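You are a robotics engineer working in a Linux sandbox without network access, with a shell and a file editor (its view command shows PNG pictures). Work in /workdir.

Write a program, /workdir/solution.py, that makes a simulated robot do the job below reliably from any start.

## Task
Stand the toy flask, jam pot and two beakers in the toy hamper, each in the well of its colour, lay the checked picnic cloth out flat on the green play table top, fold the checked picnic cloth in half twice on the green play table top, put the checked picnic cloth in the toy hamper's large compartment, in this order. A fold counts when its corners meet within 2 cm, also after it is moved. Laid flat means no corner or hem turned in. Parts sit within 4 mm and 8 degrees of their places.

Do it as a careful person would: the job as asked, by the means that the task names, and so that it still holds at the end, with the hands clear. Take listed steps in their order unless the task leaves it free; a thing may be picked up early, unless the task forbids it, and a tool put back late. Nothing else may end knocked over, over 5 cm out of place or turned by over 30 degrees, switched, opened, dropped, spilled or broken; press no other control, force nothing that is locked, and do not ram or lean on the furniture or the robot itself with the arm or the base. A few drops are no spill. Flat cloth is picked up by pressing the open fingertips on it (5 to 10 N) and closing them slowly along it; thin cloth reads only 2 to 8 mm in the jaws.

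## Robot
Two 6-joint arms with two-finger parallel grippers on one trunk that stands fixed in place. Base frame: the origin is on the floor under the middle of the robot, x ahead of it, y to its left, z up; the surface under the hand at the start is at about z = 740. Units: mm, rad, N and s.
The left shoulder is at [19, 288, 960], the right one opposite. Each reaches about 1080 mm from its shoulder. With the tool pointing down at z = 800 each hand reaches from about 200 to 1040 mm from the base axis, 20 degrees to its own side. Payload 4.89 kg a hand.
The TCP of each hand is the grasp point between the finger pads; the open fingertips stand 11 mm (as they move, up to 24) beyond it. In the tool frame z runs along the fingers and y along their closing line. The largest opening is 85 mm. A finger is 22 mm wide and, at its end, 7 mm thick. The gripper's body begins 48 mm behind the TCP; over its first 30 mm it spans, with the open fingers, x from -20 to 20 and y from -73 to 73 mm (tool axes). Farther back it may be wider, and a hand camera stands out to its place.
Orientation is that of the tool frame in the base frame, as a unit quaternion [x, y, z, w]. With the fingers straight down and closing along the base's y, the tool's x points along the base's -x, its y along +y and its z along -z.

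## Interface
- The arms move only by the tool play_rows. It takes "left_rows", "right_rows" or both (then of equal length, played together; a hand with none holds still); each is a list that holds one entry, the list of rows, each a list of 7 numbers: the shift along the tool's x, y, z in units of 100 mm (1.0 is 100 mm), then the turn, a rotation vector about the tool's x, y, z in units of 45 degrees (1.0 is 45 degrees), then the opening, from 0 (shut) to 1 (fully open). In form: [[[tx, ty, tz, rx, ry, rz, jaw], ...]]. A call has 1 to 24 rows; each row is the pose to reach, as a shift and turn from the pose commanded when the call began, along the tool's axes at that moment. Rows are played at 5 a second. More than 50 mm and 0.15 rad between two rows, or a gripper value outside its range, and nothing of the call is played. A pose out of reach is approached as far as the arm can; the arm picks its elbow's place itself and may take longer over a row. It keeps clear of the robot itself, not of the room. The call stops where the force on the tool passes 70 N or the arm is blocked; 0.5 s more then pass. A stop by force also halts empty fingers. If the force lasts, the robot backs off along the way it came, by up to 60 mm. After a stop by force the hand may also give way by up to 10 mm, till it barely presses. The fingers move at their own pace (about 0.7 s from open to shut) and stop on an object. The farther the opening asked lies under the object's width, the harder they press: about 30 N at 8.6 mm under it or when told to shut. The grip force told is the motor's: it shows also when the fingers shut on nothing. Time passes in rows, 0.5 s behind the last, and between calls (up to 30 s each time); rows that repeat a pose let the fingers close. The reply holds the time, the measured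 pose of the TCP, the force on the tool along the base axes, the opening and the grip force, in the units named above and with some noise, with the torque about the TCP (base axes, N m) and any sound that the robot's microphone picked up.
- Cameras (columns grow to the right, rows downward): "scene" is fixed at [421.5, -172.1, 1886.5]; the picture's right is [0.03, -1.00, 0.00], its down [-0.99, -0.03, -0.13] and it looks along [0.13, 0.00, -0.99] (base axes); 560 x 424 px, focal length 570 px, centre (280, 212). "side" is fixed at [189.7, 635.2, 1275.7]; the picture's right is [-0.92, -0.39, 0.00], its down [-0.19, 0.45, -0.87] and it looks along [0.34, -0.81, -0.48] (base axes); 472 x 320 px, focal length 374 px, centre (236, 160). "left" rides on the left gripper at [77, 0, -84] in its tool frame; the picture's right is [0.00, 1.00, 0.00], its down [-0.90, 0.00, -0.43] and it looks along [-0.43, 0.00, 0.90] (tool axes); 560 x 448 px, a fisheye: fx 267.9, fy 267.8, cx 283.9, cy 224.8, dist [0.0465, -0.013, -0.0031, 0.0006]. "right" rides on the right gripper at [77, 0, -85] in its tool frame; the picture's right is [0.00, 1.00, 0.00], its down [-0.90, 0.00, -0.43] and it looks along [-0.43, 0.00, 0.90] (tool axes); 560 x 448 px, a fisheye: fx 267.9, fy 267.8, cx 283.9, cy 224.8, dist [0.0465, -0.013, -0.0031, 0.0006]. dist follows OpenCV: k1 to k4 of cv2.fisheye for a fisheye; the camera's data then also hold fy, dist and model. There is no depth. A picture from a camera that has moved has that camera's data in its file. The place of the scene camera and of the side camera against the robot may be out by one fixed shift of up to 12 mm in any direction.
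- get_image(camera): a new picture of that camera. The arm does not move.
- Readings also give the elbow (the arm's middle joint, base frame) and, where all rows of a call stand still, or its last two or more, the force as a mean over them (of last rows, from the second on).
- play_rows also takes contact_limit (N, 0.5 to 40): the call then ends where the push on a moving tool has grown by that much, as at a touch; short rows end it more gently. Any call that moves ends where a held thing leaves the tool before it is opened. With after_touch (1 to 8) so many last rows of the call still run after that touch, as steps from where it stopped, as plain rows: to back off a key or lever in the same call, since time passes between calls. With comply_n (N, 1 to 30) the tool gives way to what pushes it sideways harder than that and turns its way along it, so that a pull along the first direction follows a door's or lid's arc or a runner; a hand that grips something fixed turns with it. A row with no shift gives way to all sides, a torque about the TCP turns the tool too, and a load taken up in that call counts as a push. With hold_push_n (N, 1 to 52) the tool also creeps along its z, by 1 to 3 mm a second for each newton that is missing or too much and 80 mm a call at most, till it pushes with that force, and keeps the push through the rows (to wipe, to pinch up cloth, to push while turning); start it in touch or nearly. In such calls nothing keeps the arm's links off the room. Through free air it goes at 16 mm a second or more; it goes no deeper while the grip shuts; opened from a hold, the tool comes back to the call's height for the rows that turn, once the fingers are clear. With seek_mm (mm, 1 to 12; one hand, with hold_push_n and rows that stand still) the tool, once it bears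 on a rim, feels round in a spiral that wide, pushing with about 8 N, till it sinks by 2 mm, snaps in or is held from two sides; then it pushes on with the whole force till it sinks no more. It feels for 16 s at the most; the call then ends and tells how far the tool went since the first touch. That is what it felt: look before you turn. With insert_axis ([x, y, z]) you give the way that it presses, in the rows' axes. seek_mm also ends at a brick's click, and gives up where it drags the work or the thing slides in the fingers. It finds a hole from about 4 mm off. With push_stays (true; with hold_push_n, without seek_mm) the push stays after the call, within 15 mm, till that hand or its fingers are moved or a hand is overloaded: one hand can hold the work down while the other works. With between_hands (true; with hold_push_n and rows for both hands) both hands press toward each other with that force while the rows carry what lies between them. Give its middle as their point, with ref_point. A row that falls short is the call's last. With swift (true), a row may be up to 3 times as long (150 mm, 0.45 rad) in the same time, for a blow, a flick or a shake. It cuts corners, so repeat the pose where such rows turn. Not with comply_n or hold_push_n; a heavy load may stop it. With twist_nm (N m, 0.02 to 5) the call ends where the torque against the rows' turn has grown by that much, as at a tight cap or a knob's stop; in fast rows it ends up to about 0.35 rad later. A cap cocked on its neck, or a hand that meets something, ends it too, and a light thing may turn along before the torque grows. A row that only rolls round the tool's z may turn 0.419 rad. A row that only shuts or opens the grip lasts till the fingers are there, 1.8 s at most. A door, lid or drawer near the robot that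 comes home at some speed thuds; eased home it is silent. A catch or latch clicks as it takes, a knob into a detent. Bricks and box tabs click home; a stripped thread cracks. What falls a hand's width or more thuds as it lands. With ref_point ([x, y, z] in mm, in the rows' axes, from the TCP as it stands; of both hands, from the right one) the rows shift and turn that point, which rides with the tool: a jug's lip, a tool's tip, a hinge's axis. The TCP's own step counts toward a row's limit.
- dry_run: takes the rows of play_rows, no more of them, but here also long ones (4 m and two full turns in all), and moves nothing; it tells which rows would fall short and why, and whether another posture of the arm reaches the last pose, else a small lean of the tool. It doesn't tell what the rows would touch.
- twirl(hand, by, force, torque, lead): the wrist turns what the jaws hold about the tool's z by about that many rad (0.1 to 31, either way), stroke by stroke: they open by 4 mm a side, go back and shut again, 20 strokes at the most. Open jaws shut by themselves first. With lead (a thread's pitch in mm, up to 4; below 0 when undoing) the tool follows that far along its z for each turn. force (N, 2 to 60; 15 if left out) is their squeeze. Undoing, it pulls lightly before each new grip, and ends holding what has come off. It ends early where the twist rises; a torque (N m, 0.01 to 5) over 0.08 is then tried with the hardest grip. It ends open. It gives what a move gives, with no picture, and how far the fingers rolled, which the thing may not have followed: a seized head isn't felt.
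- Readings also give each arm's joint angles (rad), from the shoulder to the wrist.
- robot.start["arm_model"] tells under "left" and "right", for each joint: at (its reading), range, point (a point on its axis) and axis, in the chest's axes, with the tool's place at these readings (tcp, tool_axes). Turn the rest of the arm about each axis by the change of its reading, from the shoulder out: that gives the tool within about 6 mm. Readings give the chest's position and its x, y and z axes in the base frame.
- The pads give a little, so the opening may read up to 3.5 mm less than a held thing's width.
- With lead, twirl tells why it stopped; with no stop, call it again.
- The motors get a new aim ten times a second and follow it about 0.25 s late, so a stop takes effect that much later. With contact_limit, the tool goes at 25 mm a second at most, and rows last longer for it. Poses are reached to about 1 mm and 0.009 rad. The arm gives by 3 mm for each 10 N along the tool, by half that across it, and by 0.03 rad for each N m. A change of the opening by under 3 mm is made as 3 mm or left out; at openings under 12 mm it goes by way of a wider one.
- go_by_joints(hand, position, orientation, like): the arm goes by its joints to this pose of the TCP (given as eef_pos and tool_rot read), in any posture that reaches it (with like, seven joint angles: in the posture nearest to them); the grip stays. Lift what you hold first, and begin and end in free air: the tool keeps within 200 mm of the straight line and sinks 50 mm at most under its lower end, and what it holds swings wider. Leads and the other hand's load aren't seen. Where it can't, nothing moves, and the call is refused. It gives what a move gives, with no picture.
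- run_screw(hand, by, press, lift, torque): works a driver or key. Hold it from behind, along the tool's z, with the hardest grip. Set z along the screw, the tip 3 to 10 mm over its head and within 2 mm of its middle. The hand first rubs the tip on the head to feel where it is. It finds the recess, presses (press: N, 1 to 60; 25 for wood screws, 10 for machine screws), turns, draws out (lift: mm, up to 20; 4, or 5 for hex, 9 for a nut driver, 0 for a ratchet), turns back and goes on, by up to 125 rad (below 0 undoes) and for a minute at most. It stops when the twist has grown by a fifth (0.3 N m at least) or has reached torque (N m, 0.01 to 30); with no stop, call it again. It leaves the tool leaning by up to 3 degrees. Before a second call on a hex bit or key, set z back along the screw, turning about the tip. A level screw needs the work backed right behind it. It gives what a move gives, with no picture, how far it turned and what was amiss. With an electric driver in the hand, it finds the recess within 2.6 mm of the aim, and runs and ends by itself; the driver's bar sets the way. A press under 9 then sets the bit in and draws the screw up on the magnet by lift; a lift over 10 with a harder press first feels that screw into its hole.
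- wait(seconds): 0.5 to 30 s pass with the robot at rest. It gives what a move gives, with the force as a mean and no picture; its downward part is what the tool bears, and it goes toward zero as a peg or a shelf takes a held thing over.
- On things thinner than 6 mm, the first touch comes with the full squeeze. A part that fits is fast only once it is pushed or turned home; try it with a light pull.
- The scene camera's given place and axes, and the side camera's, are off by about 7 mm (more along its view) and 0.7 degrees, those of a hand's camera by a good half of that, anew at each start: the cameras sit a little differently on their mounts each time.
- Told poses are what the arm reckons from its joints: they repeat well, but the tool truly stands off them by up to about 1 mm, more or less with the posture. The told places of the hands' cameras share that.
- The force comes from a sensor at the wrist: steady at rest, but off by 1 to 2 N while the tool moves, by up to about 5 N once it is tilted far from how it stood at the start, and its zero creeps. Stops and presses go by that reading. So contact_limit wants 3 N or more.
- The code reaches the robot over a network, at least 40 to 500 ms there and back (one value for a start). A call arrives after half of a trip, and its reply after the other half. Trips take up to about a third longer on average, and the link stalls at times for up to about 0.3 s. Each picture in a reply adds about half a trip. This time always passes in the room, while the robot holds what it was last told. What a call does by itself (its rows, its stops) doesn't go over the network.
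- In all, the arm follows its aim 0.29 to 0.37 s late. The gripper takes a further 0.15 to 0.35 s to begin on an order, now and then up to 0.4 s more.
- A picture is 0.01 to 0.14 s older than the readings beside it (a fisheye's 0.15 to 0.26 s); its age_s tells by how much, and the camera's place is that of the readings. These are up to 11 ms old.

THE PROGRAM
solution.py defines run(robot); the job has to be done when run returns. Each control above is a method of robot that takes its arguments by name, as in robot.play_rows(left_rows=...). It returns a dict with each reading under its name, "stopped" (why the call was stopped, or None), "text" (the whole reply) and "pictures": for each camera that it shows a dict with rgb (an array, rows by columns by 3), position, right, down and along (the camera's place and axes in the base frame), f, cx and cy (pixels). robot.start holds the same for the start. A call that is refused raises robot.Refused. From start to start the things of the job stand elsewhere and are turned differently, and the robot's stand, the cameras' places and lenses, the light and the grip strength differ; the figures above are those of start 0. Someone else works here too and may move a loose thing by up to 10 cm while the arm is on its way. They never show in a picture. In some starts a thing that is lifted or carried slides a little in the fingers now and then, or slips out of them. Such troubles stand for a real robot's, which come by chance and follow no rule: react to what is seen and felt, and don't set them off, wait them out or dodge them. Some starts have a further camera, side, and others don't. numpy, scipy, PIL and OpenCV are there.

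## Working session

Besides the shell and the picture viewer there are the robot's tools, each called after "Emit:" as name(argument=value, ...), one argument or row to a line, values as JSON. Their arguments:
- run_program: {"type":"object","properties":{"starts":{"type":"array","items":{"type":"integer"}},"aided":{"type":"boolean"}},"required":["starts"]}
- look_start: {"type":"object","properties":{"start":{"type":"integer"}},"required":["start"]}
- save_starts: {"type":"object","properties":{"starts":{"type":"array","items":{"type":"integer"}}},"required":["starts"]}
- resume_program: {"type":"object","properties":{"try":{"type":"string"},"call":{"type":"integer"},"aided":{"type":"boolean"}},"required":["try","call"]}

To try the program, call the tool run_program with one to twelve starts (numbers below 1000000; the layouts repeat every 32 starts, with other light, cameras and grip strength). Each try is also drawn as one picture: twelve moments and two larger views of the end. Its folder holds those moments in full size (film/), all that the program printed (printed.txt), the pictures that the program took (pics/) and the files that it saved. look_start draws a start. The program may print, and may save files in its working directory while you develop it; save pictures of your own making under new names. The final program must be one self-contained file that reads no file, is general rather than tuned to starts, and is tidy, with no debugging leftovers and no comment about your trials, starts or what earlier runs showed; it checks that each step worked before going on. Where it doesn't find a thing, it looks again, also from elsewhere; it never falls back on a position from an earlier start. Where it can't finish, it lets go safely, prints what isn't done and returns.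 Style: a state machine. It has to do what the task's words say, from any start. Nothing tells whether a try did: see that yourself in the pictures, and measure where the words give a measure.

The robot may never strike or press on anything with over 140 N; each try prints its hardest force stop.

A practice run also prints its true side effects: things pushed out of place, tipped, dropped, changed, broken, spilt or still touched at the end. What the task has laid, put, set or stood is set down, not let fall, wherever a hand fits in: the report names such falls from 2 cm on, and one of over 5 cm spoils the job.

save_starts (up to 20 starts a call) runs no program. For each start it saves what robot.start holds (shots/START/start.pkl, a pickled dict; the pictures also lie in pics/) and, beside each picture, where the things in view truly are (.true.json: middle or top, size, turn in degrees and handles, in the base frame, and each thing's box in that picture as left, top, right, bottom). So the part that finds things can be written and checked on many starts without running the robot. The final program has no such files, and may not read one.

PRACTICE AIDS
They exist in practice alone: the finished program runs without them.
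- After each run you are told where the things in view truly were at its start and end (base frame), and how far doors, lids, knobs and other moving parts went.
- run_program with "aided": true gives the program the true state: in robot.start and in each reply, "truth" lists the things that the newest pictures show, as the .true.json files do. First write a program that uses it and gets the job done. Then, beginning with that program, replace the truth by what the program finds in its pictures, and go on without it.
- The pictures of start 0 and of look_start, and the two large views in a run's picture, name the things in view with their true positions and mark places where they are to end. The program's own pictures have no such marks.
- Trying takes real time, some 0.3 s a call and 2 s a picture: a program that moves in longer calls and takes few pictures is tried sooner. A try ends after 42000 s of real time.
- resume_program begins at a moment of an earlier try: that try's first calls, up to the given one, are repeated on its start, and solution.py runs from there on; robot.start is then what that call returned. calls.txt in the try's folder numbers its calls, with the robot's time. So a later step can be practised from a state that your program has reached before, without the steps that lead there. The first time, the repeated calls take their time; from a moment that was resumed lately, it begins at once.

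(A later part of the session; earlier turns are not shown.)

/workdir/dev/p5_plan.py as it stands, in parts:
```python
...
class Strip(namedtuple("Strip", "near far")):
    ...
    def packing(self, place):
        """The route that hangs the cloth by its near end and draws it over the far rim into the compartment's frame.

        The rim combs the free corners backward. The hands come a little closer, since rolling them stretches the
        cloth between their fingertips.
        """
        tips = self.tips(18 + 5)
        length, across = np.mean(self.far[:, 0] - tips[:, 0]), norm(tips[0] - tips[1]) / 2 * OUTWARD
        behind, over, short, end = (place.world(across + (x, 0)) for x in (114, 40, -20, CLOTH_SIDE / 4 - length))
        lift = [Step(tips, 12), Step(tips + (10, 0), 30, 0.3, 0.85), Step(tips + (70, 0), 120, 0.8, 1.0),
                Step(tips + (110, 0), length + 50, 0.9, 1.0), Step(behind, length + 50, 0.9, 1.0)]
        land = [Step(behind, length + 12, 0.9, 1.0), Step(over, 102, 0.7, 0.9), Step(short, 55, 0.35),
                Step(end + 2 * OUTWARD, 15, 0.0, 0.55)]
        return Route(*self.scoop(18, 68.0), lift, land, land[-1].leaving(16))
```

```bash
cd /workdir/dev; cat p1_base.py; cat b.sh lim.py hook.py
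```

```text
"""Packs the toy hamper: four toys into their wells, then the picnic cloth, laid flat and folded twice.

The cloth is always handled in one way: a ridge is pinched up, lifted till the cloth hangs, and drawn down a
slope so that the cloth settles behind it. Held at two neighbouring corners it comes down flat; held on its
middle line it comes down folded in half.

Lengths are in mm and angles in rad. Hands are aimed by their tip, the point between the ends of the shut fingers.
"""
from collections import Counter, namedtuple
from contextlib import suppress
from enum import Enum
from functools import cached_property
from itertools import combinations, islice, permutations, product

import cv2
import numpy as np
from scipy.ndimage import gaussian_filter1d
from scipy.optimize import least_squares
from scipy.spatial.transform import Rotation

LEFT, RIGHT = HANDS = ("left", "right")
SIDE = {LEFT: 1.0, RIGHT: -1.0}
UP = np.array([0.0, 0.0, 1.0])
LEVEL_AXES = np.eye(3)[:2]

# The robot
TIP = 24.0
FULL_OPENING = 85.0
FINGER_HALF_WIDTH = 11.0
ARM_GIVE = 0.33
ARM_BASE = {LEFT: np.array([60.0, 420.0, 960.0]), RIGHT: np.array([60.0, -420.0, 960.0])}
UPPER_ARM, FOREARM, WRIST_LINK, WRIST_OFFSET, WRIST_TO_TIP = 425.0, 392.0, 100.0, 134.0, 266.0
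SHORTEST_STRETCH, LONGEST_STRETCH = 200.0, 810.0
WIDEST_ROLL = 2.9
CHEST_HALF = np.array([160.0, 520.0])
CAMERA_MOUNT = np.array([77.0, 0.0, -84.0 - TIP])

# The table, which stands in a corner of the room
TABLE_Z = 740.0
TABLE_HALF = np.array([250.0, 410.0])
GAP_TO_BACK_WALL, GAP_TO_SIDE_WALL, GAP_TO_SILL, SILL_Z = 5.0, 25.0, -15.0, 855.0
TRAVEL_Z = TABLE_Z + 105

# The hamper, in its own frame
HAMPER_HALF = np.array([130.0, 100.0])
HAMPER_FLOOR_Z, WELL_RIM_Z, HAMPER_RIM_Z = TABLE_Z + 4, TABLE_Z + 18, TABLE_Z + 30
WELL_ROW_X, WELL_RADIUS = -97.0, 18.5
COMPARTMENT, COMPARTMENT_HALF = np.array([31.0, 0.0]), np.array([94.0, 96.0])
HAMPER_WALLS = [((x, 0), (2, 100)) for x in (-128, -65, 128)] + [((0, y), (130, 2)) for y in (-98, 98)]

# The cloth
CLOTH_SIDE, CHECK_PERIOD = 290.0, 19.7
FOLD_PINCH, CORNER_PINCH, CORNER_INSET = 34.0, 46.0, 35.0
OPEN_END_OVERHANG, FOLD_OVERHANG, GRIP_OFF_EDGE, SIDE_LEAN = 18.5, 27.0, 13.0, 0.8


class Trouble(Exception):
    """A step did not go as planned; the state machine looks again and goes on from what it sees."""


# ---------------------------------------------------------------------------------------- geometry

def norm(v):
    return np.sqrt(np.sum(np.square(v), axis=-1))


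def unit(v):
    v = np.asarray(v, float)
    return v / np.maximum(norm(v), 1e-9)[..., None]


def at(point, z):
    """The point, or the points, put at height z."""
    x, y = np.moveaxis(np.asarray(point, float)[..., :2], -1, 0)
    return np.stack(np.broadcast_arrays(x, y, z), axis=-1)


def heading(angle):
    return np.stack([np.cos(angle), np.sin(angle)], axis=-1)


def bearing(v):
    return np.arctan2(v[..., 1], v[..., 0])


def left_of(v):
    return np.stack([-v[..., 1], v[..., 0]], axis=-1)


def wrap(angle):
    return (angle + np.pi) % (2 * np.pi) - np.pi


def ramp(value, low, high):
    return np.clip((value - low) / (high - low), 0.0, 1.0)


def turn(vector):
    """The matrix, or the matrices, of the rotation vector."""
    vector = np.array(vector, float)
    return Rotation.from_rotvec(vector.reshape(-1, 3)).as_matrix().reshape(vector.shape + (3,))


def spaced(polygon, spacing, measured=None):
    """Points at even steps round the polygon; the steps may be measured on another picture of it."""
    measured = polygon if measured is None else measured
    lengths = np.concatenate([[0.0], np.cumsum(norm(np.roll(measured, -1, axis=0) - measured))])
    steps = np.arange(0.0, lengths[-1], spacing)
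    return np.column_stack([np.interp(steps, lengths, [*column, column[0]]) for column in np.transpose(polygon)])


def side_middles(polygon):
    return (polygon + np.roll(polygon, -1, axis=0)) / 2


class Frame(namedtuple("Frame", "origin yaw")):
    """Level axes with x along the heading yaw and y to the left of it."""

    def world(self, local):
        local, ahead = np.asarray(local, float), heading(self.yaw)
        return self.origin + local[..., :1] * ahead + local[..., 1:2] * left_of(ahead)

    def local(self, world):
        offset, ahead = np.asarray(world, float)[..., :2] - self.origin, heading(self.yaw)
        return np.stack([offset @ ahead, offset @ left_of(ahead)], axis=-1)

    def beyond(self, half, world):
        """How far the points lie outside the rectangle of that half size; below zero inside it."""
        return np.max(np.abs(self.local(world)) - half, axis=-1)


def rotated(v, angle):
    return Frame(np.zeros(2), angle).world(v)


# ---------------------------------------------------------------------------------------- the arms

class Pose:
    """A hand's pose and opening, or an array of them.

    With no lean the fingers point down and close across the heading yaw. The lean is a level vector: the way
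    that the fingers are swung and the angle of that swing.
    """

    def __init__(self, tip, yaw, lean=(0.0, 0.0), opening=FULL_OPENING):
        columns = [*np.moveaxis(np.asarray(tip, float), -1, 0), yaw, *np.moveaxis(np.asarray(lean), -1, 0), opening]
        self.numbers = np.stack(np.broadcast_arrays(*columns), axis=-1)
        self.tip, self.yaw, self.lean, self.opening = self.split(self.numbers)

    @staticmethod
    def split(numbers):
        return numbers[..., :3], numbers[..., 3], numbers[..., 4:6], numbers[..., 6]

    def __getitem__(self, index):
        return Pose(*self.split(self.numbers[index]))

    def but(self, **changes):
        return Pose(**{"tip": self.tip, "yaw": self.yaw, "lean": self.lean, "opening": self.opening, **changes})

    def shifted(self, shift):
        return self.but(tip=self.tip + shift)

    @cached_property
    def rot(self):
        ahead = heading(self.yaw)
        upright = np.stack([at(-ahead, 0.0), at(left_of(ahead), 0.0), at(0 * ahead, -1.0)], axis=-1)
        return turn(at(-left_of(self.lean), 0.0)) @ upright

    @property
    def lower_pad(self):
        return self.tip + self.rot @ (0.0, -np.sign(self.rot[2, 1]) * self.opening / 2, -12.0)


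PARKED = {LEFT: Pose((500, 440, 980), -0.6), RIGHT: Pose((520, -370, 1000), 0.3)}


def shifted(station, shifts):
    return {hand: pose.shifted(shifts[hand]) for hand, pose in station.items()}


def path_through(poses, stations, step):
    """Row by row, the poses by hand that lead straight from each station to the next."""
    rows = {hand: [] for hand in poses}
    for station in stations:
        goals = {hand: station.get(hand, pose) for hand, pose in poses.items()}
        shift, swing, lean, _ = Pose.split(np.array([goals[hand].numbers - poses[hand].numbers for hand in poses]))
        count = int(np.ceil(max(1.0, *(norm(shift) / step), *((np.abs(swing) + norm(lean)) / 0.13))))
        for hand, goal in goals.items():
            rows[hand].append(np.linspace(poses[hand].but(opening=goal.opening).numbers, goal.numbers, count + 1)[1:])
        poses = goals
    return {hand: Pose(*Pose.split(np.vstack(rows[hand]))) for hand in poses}


class Posture:
    """Where an arm's links are when its hand has a given pose, as a chain of balls."""

    # Finger balls: distance behind the tip, offset when shut, and offset for each mm of opening
    FINGERS = ((14, 3, 0.5), (58, 22, 0.35), (87, 42, 0.12))
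    RADII = np.array([13, 13, 18, 18, 23, 23, 24, 25, 40, 42, 46, 52, 50, 52, 50, 56, 48, 46, 50, 66,
                      100, 80, 80, 75, 105], float)
    FINGERTIPS, HAND, HAND_AND_WRIST = 4, 11, 16

    def __init__(self, hand, pose):
        base, tip = ARM_BASE[hand], pose.tip
        across, closing, along = np.moveaxis(pose.rot, -1, 0)
        centre = tip - WRIST_TO_TIP * along
        distance = np.maximum(norm((centre - base)[..., :2]), WRIST_OFFSET + 1)
        angle = bearing(centre - base) + SIDE[hand] * np.arcsin(WRIST_OFFSET / distance)
        out, inward = at(heading(angle), 0.0), at(-SIDE[hand] * left_of(heading(angle)), 0.0)

        def raised(line):
            return unit(UP * np.sum(line * out, axis=-1, keepdims=True) - out * line[..., 2:])

        link = raised(along)
        second = centre - WRIST_LINK * link
        first = second - WRIST_OFFSET * inward
        stretch, line = norm(first - base), unit(first - base)
        reach = np.minimum((UPPER_ARM ** 2 - FOREARM ** 2 + stretch ** 2) / (2 * stretch), UPPER_ARM)[..., None]
        elbow = base + reach * line + np.sqrt(UPPER_ARM ** 2 - reach ** 2) * raised(line)
        roll = np.arctan2(np.sum(link * closing, axis=-1), -np.sum(link * across, axis=-1))
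        roll = angle - pose.yaw + wrap(roll - angle + pose.yaw)
        self.slack = np.min([stretch - SHORTEST_STRETCH, LONGEST_STRETCH - stretch, 100 * (WIDEST_ROLL - np.abs(roll)),
                             300 * (0.92 - np.abs(np.sum(along * inward, axis=-1)))], axis=0)
        self.balls = np.stack([
            *(tip - back * along + way * (shut + gain * pose.opening[..., None]) * closing
              for back, shut, gain in self.FINGERS for way in (1, -1)),
            tip + pose.rot @ CAMERA_MOUNT, tip + 50 * across - 138 * along,
            *(tip - back * along for back in (112, 160, 210)),
            centre, (centre + second) / 2, second, (first + second) / 2, first,
            *(first + (elbow - first) * part for part in (0.25, 0.5, 0.75, 1.0)),
            *(elbow + WRIST_OFFSET * inward + (base - elbow) * part for part in (0.0, 0.25, 0.5, 0.75, 1.0)),
        ], axis=-2)


def gap_between(balls, others):
    """The room between two arms."""
    distances = norm(balls[..., :, None, :] - others[..., None, :, :])
    return np.min(distances - Posture.RADII[:, None] - Posture.RADII, axis=(-2, -1))


class Arms:
    """The robot's controls in terms of poses in the base frame."""

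    ROWS_IN_A_CALL = 24

    def __init__(self, robot):
        self.robot = robot
        self.readings = dict(robot.start)
        self.asked = {hand: min(self.width(hand), FULL_OPENING) for hand in HANDS}
        self.mount_error = np.zeros(6)

    def rot(self, hand):
        return Rotation.from_quat(self.readings[hand + "_tool_rot"]).as_matrix()

    def tcp(self, hand):
        return np.array(self.readings[hand + "_eef_pos"], float)

    def width(self, hand):
        return float(self.readings[hand + "_width"])

    def pose(self, hand):
        rot, joints = self.rot(hand), self.readings[hand + "_joint angles"]
        lean = unit(rot[:2, 2]) * np.arccos(np.clip(-rot[2, 2], -1, 1))
        yaw, rough_yaw = bearing(-turn(at(left_of(lean), 0.0)) @ rot[:, 0]), SIDE[hand] * (joints[-1] - joints[0])
        return Pose(self.tcp(hand) + TIP * rot[:, 2], rough_yaw + wrap(yaw - rough_yaw), lean, self.asked[hand])

    def poses(self, hands=HANDS):
        return {hand: self.pose(hand) for hand in hands}

    def look(self, camera=RIGHT):
        picture = self.robot.get_image(camera=camera)["pictures"][camera]
        return View(picture, self.mount_error if camera == RIGHT else np.zeros(6))

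    def move(self, *stations, step=42.0, hold=0, **options):
        """Goes through the stations, each a Pose by hand, and stays for so many rows; tells of a touch."""
        poses = self.poses([hand for hand in HANDS if any(hand in station for station in stations)])
        path = path_through(poses, [*stations, *[{}] * hold], step)
        for first in range(0, len(next(iter(path.values())).tip), self.ROWS_IN_A_CALL):
            if first and "hold_push_n" in options:
                path = {hand: rows.shifted((self.pose(hand).tip - rows.tip[first - 1]) * UP) for hand, rows in path.items()}
            if self.play({hand: rows[first:first + self.ROWS_IN_A_CALL] for hand, rows in path.items()}, options):
                return True
        return False

    def play(self, path, options):
        try:
            reply = self.robot.play_rows(**{hand + "_rows": [self.rows(hand, path[hand])] for hand in path}, **options)
        except self.robot.Refused as refusal:
            raise Trouble(f"a move was refused: {refusal}") from refusal
        self.readings.update(reply)
        self.asked.update({hand: float(rows.opening[-1]) for hand, rows in path.items()})
        why = reply["stopped"]
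        if why and "contact_limit" in options and "as was asked" in why:
            return True
        if why:
            raise Trouble(why)
        for hand, rows in path.items():
            off = norm(self.pose(hand).tip - rows.tip[-1]) + 150 * np.linalg.norm(self.rot(hand) - rows.rot[-1])
            if off > 14 and "hold_push_n" not in options:
                raise Trouble(f"the {hand} hand fell short of its pose")
        return False

    def rows(self, hand, poses):
        rot = self.rot(hand)
        shifts = (poses.tip - TIP * poses.rot[..., 2] - self.tcp(hand)) @ rot
        turns = Rotation.from_matrix(rot.T @ poses.rot).as_rotvec()
        return np.column_stack([shifts / 100, turns / (np.pi / 4), poses.opening / FULL_OPENING]).round(5).tolist()
cd /workdir/dev; cat p1_base.py p2_vision.py p3_toys.py p4_cloth.py p5_plan.py p6_job.py $1 hook.py > ../solution.py; python3 -m py_compile ../solution.py

def _see(self, plain=Job.see_cloth):
    state = plain(self)
    if state in (State.LAY_FLAT, State.SMOOTH, State.UNCURL) and Spy.t > (1100 if state is State.LAY_FLAT else 1150) or Spy.t > 1450: return State.DONE
    return state
Job.see_cloth = _see
def _folded(self, cloth, folds, plain=Job.is_folded):
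    ok, c = plain(self, cloth, folds), TC()
    if c is not None:
        D = norm(c[:, None] - c); print("SPREAD %.0f" % (D.max() if folds == 2 else min(max(D[0, 1], D[2, 3]), max(D[0, 3], D[1, 2]))), ok)
    return ok
Job.is_folded = _folded


import time, builtins, traceback, pickle
np.set_printoptions(precision=1, suppress=True, linewidth=250, legacy="1.25")
class Spy:
    n = 0; t = 0; truth = {}; t0 = time.time(); shots = []
    def __init__(s, robot):
        s.r = robot; s.start = robot.start; s.Refused = robot.Refused; s.see(robot.start)
    def see(s, rep):
        Spy.t = rep.get("time_s", Spy.t)
        b = [t for t in rep.get("truth", []) if t["name"] == "toy beaker"]
        for t in rep.get("truth", []): Spy.truth[t["name"]] = t
        if b: Spy.truth["beakers"] = b
    def __getattr__(s, name):
        def call(**kw):
            rep = getattr(s.r, name)(**kw); Spy.n += 1; s.see(rep)
            extra = [l[:110] for l in rep["text"].split("\n") if l and not l.startswith(("left_", "right_", "time_s", "chest", "left joints", "right joints", "stops so far", "hardest press")) and "as was asked" not in l]
            if extra and name != "get_image": print("  !", rep.get("left_width"), rep.get("right_width"), extra)
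            if name == "get_image":
                Spy.shots.append(dict(n=Spy.n, cam=kw["camera"], truth=rep.get("truth")))
            return rep
        return call
def print(*a):
    with open("log.txt", "a") as f: builtins.print(f"[{Spy.n} p{len(Spy.shots)-1} {Spy.t:.0f}s]", *a, file=f)
def TC():
    t = Spy.truth.get("checked picnic cloth")
    return np.array(t["own_corners"]) if t else None
def TS():
    t = Spy.truth.get("checked picnic cloth")
    return " ".join("%d,%d,%d" % (c[0], c[1], c[2] - 740) for c in t["own_corners"]) + f" open {t['lies_open']} top {t['top_z']-740:.0f}" if t else ""
def TID(p):
    c = TC()
    if c is None: return "?"
    d = norm(c[:, :2] - p); return int(d.argmin()) if d.min() < 20 else "-"
def SNAP(job, tag):
    if Spy.truth:
        job.arms.look("side" if "side" in job.arms.robot.start.get("pictures", {}) else "scene"); print(" ", tag, TS())
def PICS(job, tag):
    if Spy.truth:
        for h in HANDS: job.arms.look(h)
    print(" ", tag, [job.arms.width(h) for h in HANDS], TS())
run_plain = run
def run(robot):
    try: run_plain(Spy(robot))
    except Exception: print("CRASH", traceback.format_exc()[-900:]); builtins.print("CRASH")
    print("real", int(time.time() - Spy.t0))
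    pickle.dump(dict(shots=Spy.shots, keep=KEEP), open("shots.pkl", "wb"))
KEEP = {}
```

```bash
cd /workdir/dev; cat p4_cloth.py; cat sim.py; ls /workdir/runs | tail -14
```

```text
# ---------------------------------------------------------------------------------------- the cloth

Corner = namedtuple("Corner", "index point sides angle sureness")


class Cloth:
    """The cloth's outline as one view shows it, counter-clockwise, and what can be told from that outline."""

    PITCH = 1.25

    def __init__(self, view, table, hamper, z=TABLE_Z + 2):
        self.view, self.z = view, z
        self.grid = grid = Map(table, TABLE_HALF + 60, self.PITCH, z)
        red, straw, green, clear, self.shade = view.sample(
            [view.colour("red"), view.colour("straw"), view.green, view.clear, view.red], grid.points)
        checks = cv2.morphologyEx((red * clear > 0.5).astype(np.uint8), cv2.MORPH_OPEN, self.brush(2))
        body = cv2.morphologyEx(checks, cv2.MORPH_CLOSE, self.brush(13))
        body = self.largest(cv2.morphologyEx(body, cv2.MORPH_OPEN, self.brush(4)))
        # The pale checks along the outline can be told only from the table's green and the hamper's straw.
        near = cv2.dilate(body, self.brush(16))
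        ground = (green > 0.5) | ((straw > 0.5) & (hamper.beyond(HAMPER_HALF, grid.points) < 20) & (body == 0))
        doubtful = cv2.dilate(cv2.erode((1 - near) & ~ground, self.brush(4)), self.brush(18))
        on_table = Frame(table.world((-5, 0)), table.yaw).beyond(TABLE_HALF - (7, 12), grid.points) < 0
        mask = (body | near & (on_table | 1 - doubtful)) & ~ground & (clear > 0.5)
        self.mask = self.largest(cv2.morphologyEx(mask, cv2.MORPH_OPEN, self.brush(2)))
        self.share = float(self.mask.sum()) * (self.PITCH / CLOTH_SIDE) ** 2
        self.seen = self.share > 0.04
        if not self.seen:
            return
        self.whole = clear[cv2.dilate(self.mask, self.brush(5)) > 0].min() > 0.5
        contour = cv2.findContours(self.mask, cv2.RETR_EXTERNAL, cv2.CHAIN_APPROX_NONE)[0][0][:, 0, ::-1]
        self.outline = spaced(grid.world(contour), 1.05)
        self.centre = grid.world(np.argwhere(self.mask).mean(axis=0))
        inner = cv2.erode(self.mask, self.brush(2)) > 0
        self.spots, self.whiteness = grid.points[inner][:, :2], np.exp(-self.shade[inner])

    def brush(self, radius):
        return cv2.getStructuringElement(cv2.MORPH_ELLIPSE, (2 * int(radius / self.PITCH) + 1,) * 2)

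    @staticmethod
    def largest(mask):
        contours = cv2.findContours(mask, cv2.RETR_EXTERNAL, cv2.CHAIN_APPROX_SIMPLE)[0]
        return cv2.drawContours(0 * mask, sorted(contours, key=cv2.contourArea)[-1:], -1, 1, -1)

    def depth(self, point):
        """How far inside the outline the point lies."""
        return cv2.pointPolygonTest(self.outline.astype(np.float32), tuple(map(float, point[:2])), True)

    def has_moved(self, view):
        """Whether the view shows checks where the cloth wasn't."""
        red, = view.sample([view.colour("red")], self.grid.points)
        stray = (red > 0.5) & (cv2.dilate(self.mask, self.brush(12)) == 0) & (norm(self.grid.points - view.position) < 240)
        return stray.sum() * self.PITCH ** 2 > 700

    def slid(self, view, corners, expected):
        """How far two neighbouring corners have slid, going by the outline next to them; else the expected shift."""
        middle, outline = corners.mean(axis=0), self.outline[::3]
        near = norm(outline - middle) < 125
        inward = left_of(unit(np.roll(outline, -2, axis=0) - np.roll(outline, 2, axis=0)))[near]
        green = cv2.GaussianBlur(view.sample([view.green], self.grid.points)[0], (0, 0), 1.5)
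        shifts = Map(Frame(expected, 0.0), (30, 30), 1.5).points[..., :2].reshape(-1, 1, 2)
        best = (0.15, expected + 0 * corners)
        for swing in np.arange(-0.12, 0.121, 0.02):
            inner, outer = (pick(green, self.grid.cells(
                middle + shifts + rotated(outline[near] + way * inward - middle, swing))[..., ::-1]) for way in (2, -2))
            scores = np.mean(outer - inner, axis=1) - 0.3 * abs(swing)
            if scores.max() > best[0]:
                best = (scores.max(), middle + shifts[scores.argmax()] + rotated(corners - middle, swing) - corners)
        print("slid %.2f" % best[0], best[1].round(1).tolist())  #DBG
        return best[1]

    def bulge(self, other, inset):
        """How far the cloth rises above its lower parts, counting what lies that far inside its outline.

        A spot's height is the level at which the other view agrees best with this one.
        """
        def blurred(layer, width=2.5):
            return cv2.GaussianBlur(layer, (0, 0), width)

        points, scores = Map(Frame(self.centre, 0.0), (180, 180), 2.0).points, []
        for level in self.z + np.arange(-8, 40):
            shades = (view.sample([view.red], at(points, level))[0] for view in (self.view, other))
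            one, two = (shade - blurred(shade, 6) for shade in shades)
            scores.append(blurred(one * two) / np.sqrt(blurred(one * one) * blurred(two * two) + 1e-5))
        inside = pick(cv2.erode(self.mask, self.brush(inset)), self.grid.cells(points)[..., ::-1]) > 0.5
        heights = np.argmax(scores, axis=0)[inside & (np.max(scores, axis=0) > 0.75)]
        return np.ptp(np.percentile(heights, (15, 99.5))) if heights.size else 0.0

    def hem_likeness(self, points, direction):
        """1 where the checks run along the direction, as they do at a hem; -1 where they cross it diagonally."""
        near = norm(self.spots - points.mean(axis=0)) < 24
        spots, whiteness = self.spots[near], self.whiteness[near]
        if len(spots) < 50:
            return 0.0
        angles = np.linspace(0, np.pi, 36, endpoint=False)
        waves = np.exp(2j * np.pi / CHECK_PERIOD * spots @ heading(bearing(direction) + angles).T)
        power = np.abs((whiteness - whiteness.mean()) @ waves) ** 4
        return float(power @ np.cos(4 * angles) / power.sum())

    def corner_at(self, index):
        """The outline's corner at that point, with how surely it is one of the cloth's own four."""
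        runs = [self.outline[(index + way * np.arange(5, 40)) % len(self.outline)] for way in (-1, 1)]
        sides = np.array([unit(np.polyfit(np.arange(len(run)), run, 1)[0]) for run in runs])
        angle = np.arccos(np.clip(sides[0] @ sides[1], -1, 1))
        point = self.outline[index]
        if 0.6 < angle < 2.2:
            sharp = crossing([run.mean(axis=0) for run in runs], sides)
            point = sharp if norm(sharp - point) < 7 else point
        hems = np.mean([self.hem_likeness(run, side) for run, side in zip(runs, sides)])
        return Corner(index, point, sides, angle, ramp(abs(angle - np.pi / 2), 0.5, 0.2) * ramp(hems, 0.0, 0.65))

    @cached_property
    def corners(self):
        outline = self.outline
        bend = wrap(bearing(np.roll(outline, -22, axis=0) - outline) - bearing(outline - np.roll(outline, 22, axis=0)))
        bend = np.mean([np.roll(bend, shift) for shift in range(-3, 4)], axis=0)
        corners = []
        while bend.max() > 0.5:
            corners.append(self.corner_at(int(bend.argmax())))
            bend[(corners[-1].index + np.arange(-24, 25)) % len(bend)] = 0
        return corners

    def hem_between(self, one, other):
        """How surely the outline from one corner on to the other is a straight hem."""
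        run = np.roll(self.outline, -one.index, axis=0)[:(other.index - one.index) % len(self.outline)]
        straight = ramp(np.abs((run - one.point) @ left_of(unit(other.point - one.point))).max(), 50, 22)
        if not straight:
            return 0.0
        hems = [self.hem_likeness(part, part[-1] - part[0]) for part in np.array_split(run, 7)[1:-1]]
        return straight * ramp(np.mean(hems), -0.1, 0.6)

    def shoulders(self):
        """The outline's length, and its widest point on either side of that line with the farther end and the width."""
        points = self.outline[::4]
        lengths = norm(points[:, None] - points)
        ends = [self.corner_at(4 * index) for index in np.unravel_index(lengths.argmax(), lengths.shape)]
        beside = (self.outline - ends[0].point) @ left_of(unit(ends[1].point - ends[0].point))
        apex = max(ends, key=lambda end: norm(end.point - self.centre))
        away = np.abs(norm(self.outline - apex.point) - 1.07 * CLOTH_SIDE)
        widest = [int(np.argmax(way * beside - 0.5 * away)) for way in (1, -1)]
        return lengths.max(), [(apex, self.corner_at(index), abs(beside[index])) for index in widest]

    @cached_property
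    def box(self):
        """The corners of the four-sided figure that fits the outline, in order round it."""
        box = cv2.boxPoints(cv2.minAreaRect(self.outline.astype(np.float32))).astype(float)
        for _ in range(2):
            ends = np.roll(box, -1, axis=0)
            aims = np.linspace(box, ends, 41, axis=1)[:, 3:-3]
            runs = self.outline[norm(aims[:, :, None] - self.outline).argmin(axis=-1)].astype(np.float32)
            lines = np.array([cv2.fitLine(run, cv2.DIST_HUBER, 0, 0.01, 0.01)[:, 0] for run in runs], float)
            if np.abs(np.sum(lines[:, :2] * unit(ends - box), axis=-1)).min() > 0.95:
                box = np.array([crossing(pair[:, 2:], pair[:, :2]) for pair in (lines[[i - 1, i]] for i in range(4))])
        return box

    @property
    def sides(self):
        """The lengths of the box's sides; each runs from the corner of its number to the next."""
        return norm(np.roll(self.box, -1, axis=0) - self.box)

    def stripes_along(self, side):
        """Points at even steps just inside that side of the box, and how much cloth the stripes count up to each."""
        start, end = self.box[side], self.box[(side + 1) % 4]
        frame = Frame(start, bearing(end - start))
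        inward = np.sign(frame.local(self.centre)[1])
        local = np.stack(np.meshgrid(np.arange(-20, norm(end - start) + 20), inward * np.arange(10.0, 31.0)), axis=-1)
        points = frame.world(local)
        points = points[:, pick(self.mask, self.grid.cells(points)[..., ::-1]).mean(axis=0) > 0.5]
        shade, steps = pick(self.shade, self.grid.cells(points)[..., ::-1]).mean(axis=0), np.arange(points.shape[1])
        waves = (shade - gaussian_filter1d(shade, 12)) * np.exp(-2j * np.pi * steps / CHECK_PERIOD)
        phases = np.angle(gaussian_filter1d(waves, 7, mode="constant"))[np.clip(steps, 12, len(steps) - 13)]
        ahead = np.unwrap(phases) * CHECK_PERIOD / (2 * np.pi)
        return points[0] - 10 * inward * left_of(heading(frame.yaw)), steps + ahead - ahead[0]

    @cached_property
    def middles(self):
        """The point of each side of the box that has as much cloth before it as behind it, wrinkles included."""
        return np.array([points[np.abs(counted - counted[-1] / 2).argmin()]
                         for points, counted in map(self.stripes_along, range(4))])

    @cached_property
    def tips(self):
        """The points of the outline that reach farthest into the box's corners."""
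        return self.outline[np.argmax(self.outline @ (self.box - self.box.mean(axis=0)).T, axis=0)]

    @property
    def unevenness(self):
        """How far the outline and the box stray from each other at the most."""
        distances = norm(np.vstack([self.box, spaced(self.box, 2.0)])[:, None] - self.outline)
        return max(distances.min(axis=0).max(), distances.min(axis=1).max())


def crossing(points, directions):
    """Where two lines meet."""
    normals = left_of(directions)
    return np.linalg.solve(normals, np.sum(normals * points, axis=-1))
# crude offline world: perfect motion, flat rendering, canned cloth behaviour. python3 sim.py [-v] starts...
import os,json,sys,time
exec(open('/workdir/solution.py').read())
os.makedirs("/tmp/s%d"%os.getpid(),exist_ok=True); os.chdir("/tmp/s%d"%os.getpid())
COL=dict(blue=(40,90,200),purple=(130,80,190),yellow=(220,185,40),pink=(225,110,165))
class Fake:
    class Refused(Exception): pass
    def __init__(s,n):
        s.start=pickle.load(open(f'/workdir/shots/{n}/start.pkl','rb')); s.st={k:v for k,v in s.start.items() if k!='pictures'}; s.st.update(text='',stopped=None)
        T=list({str(t.get('centre',t.get('top'))):t for c in('left','right','scene') for t in json.load(open(f'/workdir/shots/{n}/pics/000_{c}.true.json'))['things']}.values()); g=lambda nm:[t for t in T if t['name']==nm]
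        s.table=Frame(np.array(g('green play table top')[0]['top'][:2]),0.); s.h=Frame(s.table.origin-[75,-268],0.); s.rng=np.random.default_rng(n)
        s.toys=[Sighting(toy,np.array(t['centre']),UP) for toy,t in zip(TOYS,g('toy flask')+g('toy jam pot')+g('toy beaker'))]; s.held=None
        if LIE: k=n%4; s.toys[k]=Sighting(TOYS[k],at(s.toys[k].middle,756.5),at(heading(s.rng.uniform(0,6.3)),0))
        c=np.array(g('checked picnic cloth')[0]['centre'][:2]); s.cf=Frame(c,s.rng.uniform(0,6.3)); s.poly=np.array([(80,80),(20,80),(-50,50),(-75,0),(-60,-55),(0,-75),(55,-50),(80,20.)]); s.stage='heap'
        s.yaw={h:0. for h in HANDS}; s.hold={}; s.trail=[]; s.room=Room(s.table,s.h); s.worst=[99,99]; s.log=[]
        p=s.start['pictures']['right']; s.p=p; ax=np.column_stack([p[k] for k in('right','down','along')]); R0=s.R(RIGHT); s.M=R0.T@ax; s.m=R0.T@(np.array(p['position'])-s.st['right_eef_pos'])
        v=View(p,np.zeros(6)); v.axes=np.diag([1,1,-1.]); v.position=np.zeros(3); s.rays=v.on_level(np.moveaxis(np.mgrid[:448,:560][::-1],0,-1),-1)*[1,1,-1]
    def R(s,h): return Rotation.from_quat(s.st[h+'_tool_rot']).as_matrix()
    def tip(s,h): return np.array(s.st[h+'_eef_pos'])+24*s.R(h)[:,2]
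    def play_rows(s,**kw):
        H=[h for h in HANDS if h+'_rows' in kw]; rows={h:np.array(kw[h+'_rows'][0]) for h in H}; p0={h:(np.array(s.st[h+'_eef_pos']),s.R(h)) for h in H}; stop=None; N=len(rows[H[0]]); assert 1<=N<=24
        for h in H:
            r=np.vstack([np.zeros(7),rows[h]]); rs=Rotation.from_rotvec(r[:,3:6]*np.pi/4)
            if norm(np.diff(r[:,:3],axis=0)).max()>(1.5 if kw.get('swift') else .5) or (rs[:-1].inv()*rs[1:]).magnitude().max()>.15 or r[:,6].min()<0 or r[:,6].max()>1: raise s.Refused('step')
        s.st['time_s']+=.9+4*('hold_push_n' in kw)
        for i in range(N):
            for h in H:
                old=s.R(h); op=s.tip(h); R=p0[h][1]@turn(rows[h][i,3:6]*np.pi/4); s.st[h+'_eef_pos']=p0[h][0]+p0[h][1]@rows[h][i,:3]*100; s.st[h+'_tool_rot']=Rotation.from_matrix(R).as_quat()
                s.yaw[h]-=Rotation.from_matrix(old.T@R).as_rotvec()[2]; s.st[h+'_joint angles']=[-SIDE[h]*s.yaw[h],0]; w=rows[h][i,6]*85; tip=s.tip(h); dt=max(.2,norm(tip-op)/25*('contact_limit' in kw))
                if h==RIGHT:
                    if s.held is None and 20<w<31:
                        for k,t in enumerate(s.toys):
                            if norm(t.level(t.toy.grip_at)-tip)<18: s.held=(k,(t.middle-tip)@R,t.axis@R)
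                    if s.held:
                        k,m,a=s.held; t=s.toys[k]=s.toys[k]._replace(middle=tip+R@m,axis=R@a)
                        if w>36: s.held=None
                        else: w=2*t.toy.radius-.3
                        if 'contact_limit' in kw and t.level(0)[2]<floor_under(t.middle,s.h)+2: stop='as was asked'
                if w==0 and tip[2]<775 and h not in s.hold and s.st[h+'_width']>5: s.hold[h]=1; s.trail=[]
                if w==0 and 'hold_push_n' in kw and not s.hold and i and s.stage=='flat':
                    k=norm(s.cf.world(s.poly)-tip[:2]).argmin(); s.poly[k]+=.85*(s.cf.local(tip)-s.cf.local(op))
                if w>10 and h in s.hold:
                    if all(k in H for k in s.hold): s.drop(); s.hold={}
                    else: del s.hold[h]
                s.st[h+'_width']=2. if h in s.hold else w
            s.st['time_s']+=dt
            if 'hold_push_n' in kw and abs(w-60)<.1:
                fr=Frame(np.mean([s.tip(h)[:2] for h in H],0),bearing(s.tip(H[0])-s.tip(H[1])) if len(H)==2 else bearing(s.R(H[0])[:,1]))
                if s.fr: s.cf=Frame(fr.world(s.fr.local(s.cf.origin)),s.cf.yaw+fr.yaw-s.fr.yaw)
                s.fr=fr
            else: s.fr=None
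            if s.hold and s.stage=='half': s.cf=s.cf._replace(origin=np.minimum(s.cf.origin,(s.tip(RIGHT)[0]+161,9999)))
            if s.hold: s.trail.append(np.mean([s.tip(h) for h in s.hold],0))
            if len(s.hold)==2 and 'contact_limit' in kw and norm(s.tip(LEFT)-s.tip(RIGHT))>(290 if s.stage=='kite' else 266)-sum(33*abs(s.R(h)[:,1]@unit(s.tip(LEFT)-s.tip(RIGHT)))**2 for h in HANDS): stop='as was asked'
            A=Arms.__new__(Arms); A.readings=s.st; A.asked={h:s.st[h+'_width'] for h in HANDS}; P=A.poses(); s.yaw={h:float(P[h].yaw) for h in HANDS}
            if i%2 or i==N-1:
                w=[min(s.room.slack(h,P[h]) for h in H),gap_between(*(Posture(h,P[h]).balls for h in HANDS))]
                if min(w)<-3 and min(w)<min(s.worst): print('TIGHT',np.round(w),P[LEFT].numbers,P[RIGHT].numbers)
                s.worst=np.minimum(s.worst,w)
            if stop: break
        return dict(s.st,stopped=stop)
    def drop(s):
        m=s.trail[-1]; far=[p for p in s.trail if norm((p-m)[:2])>70]
        if not far: return
        lead=bearing(m-far[-1]); L=294
        if len(s.hold)==1: s.stage,o,P='kite',70,[(0,0),(-300,85),(-400,0),(-290,-95)]
        elif s.stage=='kite':
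            a=.41; sg=s.rng.choice([1,-1]); s.stage,o='as',65; f=Frame(np.array([0,158.]),-a); P=f.world([(0,0),(-L,0),(-L,-L),(-L*np.tan(a),-L)]); f=Frame(np.array([0,158.]),a); P=np.array([(0,0),(-L,0),(-L,-L),(-L*np.tan(a),-L)])
            s.cf=Frame(Frame(m[:2]+o*heading(lead),lead).world((0,158*sg)),lead+a*sg); s.poly=P*[1,sg]; s.log.append(s.stage); return
        elif s.stage in('as','heap'): s.stage,o,P='flat',40,[(-20,L/2),(-L,L/2),(-L,-L/2),(-25,-L/2)]
        elif s.stage=='flat' and max(p[2] for p in s.trail)>950: o,P=22,[(0,L/2),(-L,L/2),(-L,-L/2),(0,-L/2)]
        elif s.stage=='flat': s.stage,o,P='half',12,[(0,L/2),(-L/2,L/2),(-L/2,-L/2),(0,-L/2)]
        else: s.stage,o,P=dict(half='quarter').get(s.stage,'packed'),5,[(0,L/4),(-L/2,L/4),(-L/2,-L/4),(0,-L/4)]
        s.cf=Frame(m[:2]+o*heading(lead),lead+s.rng.normal()*.02); s.poly=np.array(P,float); s.log.append(s.stage)
    def get_image(s,camera):
        pass
        R=s.R(RIGHT); ax=R@s.M; pos=np.array(s.st['right_eef_pos'])+R@s.m; d=s.rays@ax.T; hit=lambda z:(pos+d*((z-pos[2])/np.minimum(d[...,2:],-1e-3)))[...,:2]
        im=np.full((448,560,3),150,np.uint8); g=hit(741); im[s.table.beyond(TABLE_HALF,g)<0]=(120,148,128)
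        l=s.cf.local(g); mk=cv2.fillPoly(np.zeros((1000,1000),np.uint8),[np.round(s.poly+500).astype(np.int32)],1); c=pick(mk,np.clip(l+500,-5,1005))>.5
        cl=np.array([(200,200,200),(190,120,120),(170,45,45)])[((l//9.8)%2).sum(-1).astype(int)]
        if s.stage!='packed': im[c]=cl[c]
        im[(s.h.beyond(HAMPER_HALF,hit(770))<0)|(s.h.beyond(HAMPER_HALF,g)<0)]=(185,170,135)
        if s.stage=='packed': im[c]=cl[c]
        w=hit(758)
        for t in TOYS: im[np.abs(norm(w-s.h.world(t.well))-18.5)<1.3]=COL[t.colour]
        pic=dict(s.p,rgb=im,position=pos,right=ax[:,0],down=ax[:,1],along=ax[:,2]); v=View(pic,np.zeros(6))
        for t in sorted(s.toys,key=lambda t:-norm(t.middle-pos)):
            lb=t.labels(v); im[lb==1]=COL[t.toy.colour]; im[lb==2]=205
        return dict(pictures={camera:pic},text='')
V='-v' in sys.argv; LIE='-l' in sys.argv
for n in [int(a) for a in sys.argv[1:] if a[0]!='-']:
    open('log.txt','w'); f=Fake(n); t0=time.time(); Spy.n=0; run(f); L=open('log.txt').read().split('\n')
    if V: builtins.print('\n'.join(l[:230] for l in L if '==' not in l))
    import re
    builtins.print(n,f.h.origin.astype(int),' '.join(f.log),'%ds'%f.st['time_s'],'cpu%d'%(time.time()-t0),np.round(f.worst),'costs',' '.join(m[1]+'@'+m[2] for l in L for m in [re.search(r'cost (\S+) swing \S+ lead (\S+)',l)] if m),[l[-110:] for l in L if 'While' in l or 'Error' in l or 'TIGHT' in l][:2],flush=True)
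039_start53
039_start56
040_start110
040_start111
040_start61
040_start66
040_start68
040_start70
040_start72
040_start73
040_start76
040_start84
040_start89
040_start90
```

```bash
cd /workdir/dev; sed -i 's/self.scoop(18, 68.0)/self.scoop(18, 60.0)/' p5_plan.py; sh b.sh lim.py; (python3 sim.py 14 15 > /tmp/s1.txt 2>&1 &) ; python3 sim.py 2 24 | cut -c1-300; cat /tmp/s1.txt | cut -c1-300; for s in 84 89 68 66 72 76 73; do echo $s; grep -E "END|neat|SPREAD" ../runs/040_start$s/log.txt | tail -4 | cut -c1-200; done
```

```text
2 [500  83] kite as flat half quarter packed 483s cpu39 [1. 5.] costs 0.5@135 1.5@0 3.8@-90 0.3@0 []
24 [ 500 -117] kite as flat half quarter packed 516s cpu35 [-1.  2.] costs 0.9@150 2.2@0 4.8@-90 2.2@0 []
14 [ 650 -167] kite as flat half quarter packed 504s cpu39 [0. 9.] costs 1.2@119 4.0@0 9.0@-180 2.7@0 []
84
[251 p74 584s] SPREAD 12 True
[275 p83 632s] END 705,161,6 706,160,8 706,159,9 702,160,5 open 0.27 top 19 [0.85, 0.82, 0.8, 0.92] share 0.25 [143. 143. 148. 143.] unev 3.4 [-3.3  7.1]
[277 p84 634s] neat 3 2.0
[277 p84 634s] SPREAD 6 True
89
[413 p116 1070s] SPREAD 9 True
[437 p125 1118s] END 605,97,6 608,97,11 601,97,13 608,96,13 open 0.25 top 25 [0.81, 0.76, 0.8, 0.79] share 0.26 [150. 149. 148. 139.] unev 5.4 [-3.6 -9.1]
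[439 p126 1121s] neat 3 4.0
[439 p126 1121s] SPREAD 8 True
68
[249 p71 676s] SPREAD 19 True
[273 p80 728s] END 751,153,5 760,146,11 762,159,7 751,151,9 open 0.27 top 27 [0.86, 0.85, 0.72, 0.87] share 0.25 [141. 148. 136. 156.] unev 9.6 [-5.5 -2.4]
[275 p81 731s] neat 3 5.5
[275 p81 731s] SPREAD 14 True
66
[429 p119 1116s] SPREAD 12 True
[453 p128 1164s] END 465,3,6 459,17,5 462,17,5 461,0,11 open 0.26 top 26 [0.86, 0.84, 0.78, 0.87] share 0.26 [154. 138. 148. 148.] unev 11.3 [-3.6 -1.8]
[455 p129 1167s] neat 3 5.0
[455 p129 1167s] SPREAD 18 True
72
[235 p72 553s] SPREAD 7 True
[259 p81 598s] END 545,34,7 554,18,13 553,17,7 551,15,7 open 0.26 top 23 [0.85, 0.83, 0.75, 0.89] share 0.25 [145. 149. 145. 142.] unev 7.7 [-6.4  3. ]
[261 p82 600s] neat 3 4.0
[261 p82 600s] SPREAD 20 True
76
[473 p130 1100s] SPREAD 17 True
[497 p139 1145s] END 648,47,16 648,44,5 657,46,16 648,29,8 open 0.26 top 33 [0.84, 0.8, 0.75, 0.82] share 0.25 [141. 149. 145. 147.] unev 5.3 [ -8.2 -11.1]
[499 p140 1147s] neat 3 4.0
[499 p140 1147s] SPREAD 21 True
73
[484 p122 1234s] SPREAD 18 True
[508 p131 1278s] END 653,150,5 659,147,14 709,2,5 701,34,5 open 0.23 top 74 [0.81, 0.76, 0.73, 0.87] share 0.23 [ 92. 161. 164. 157.] unev 27.1 [-12.1 -15.2]
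[510 p132 1280s] neat 3 14.0
[510 p132 1280s] SPREAD 158 False
```

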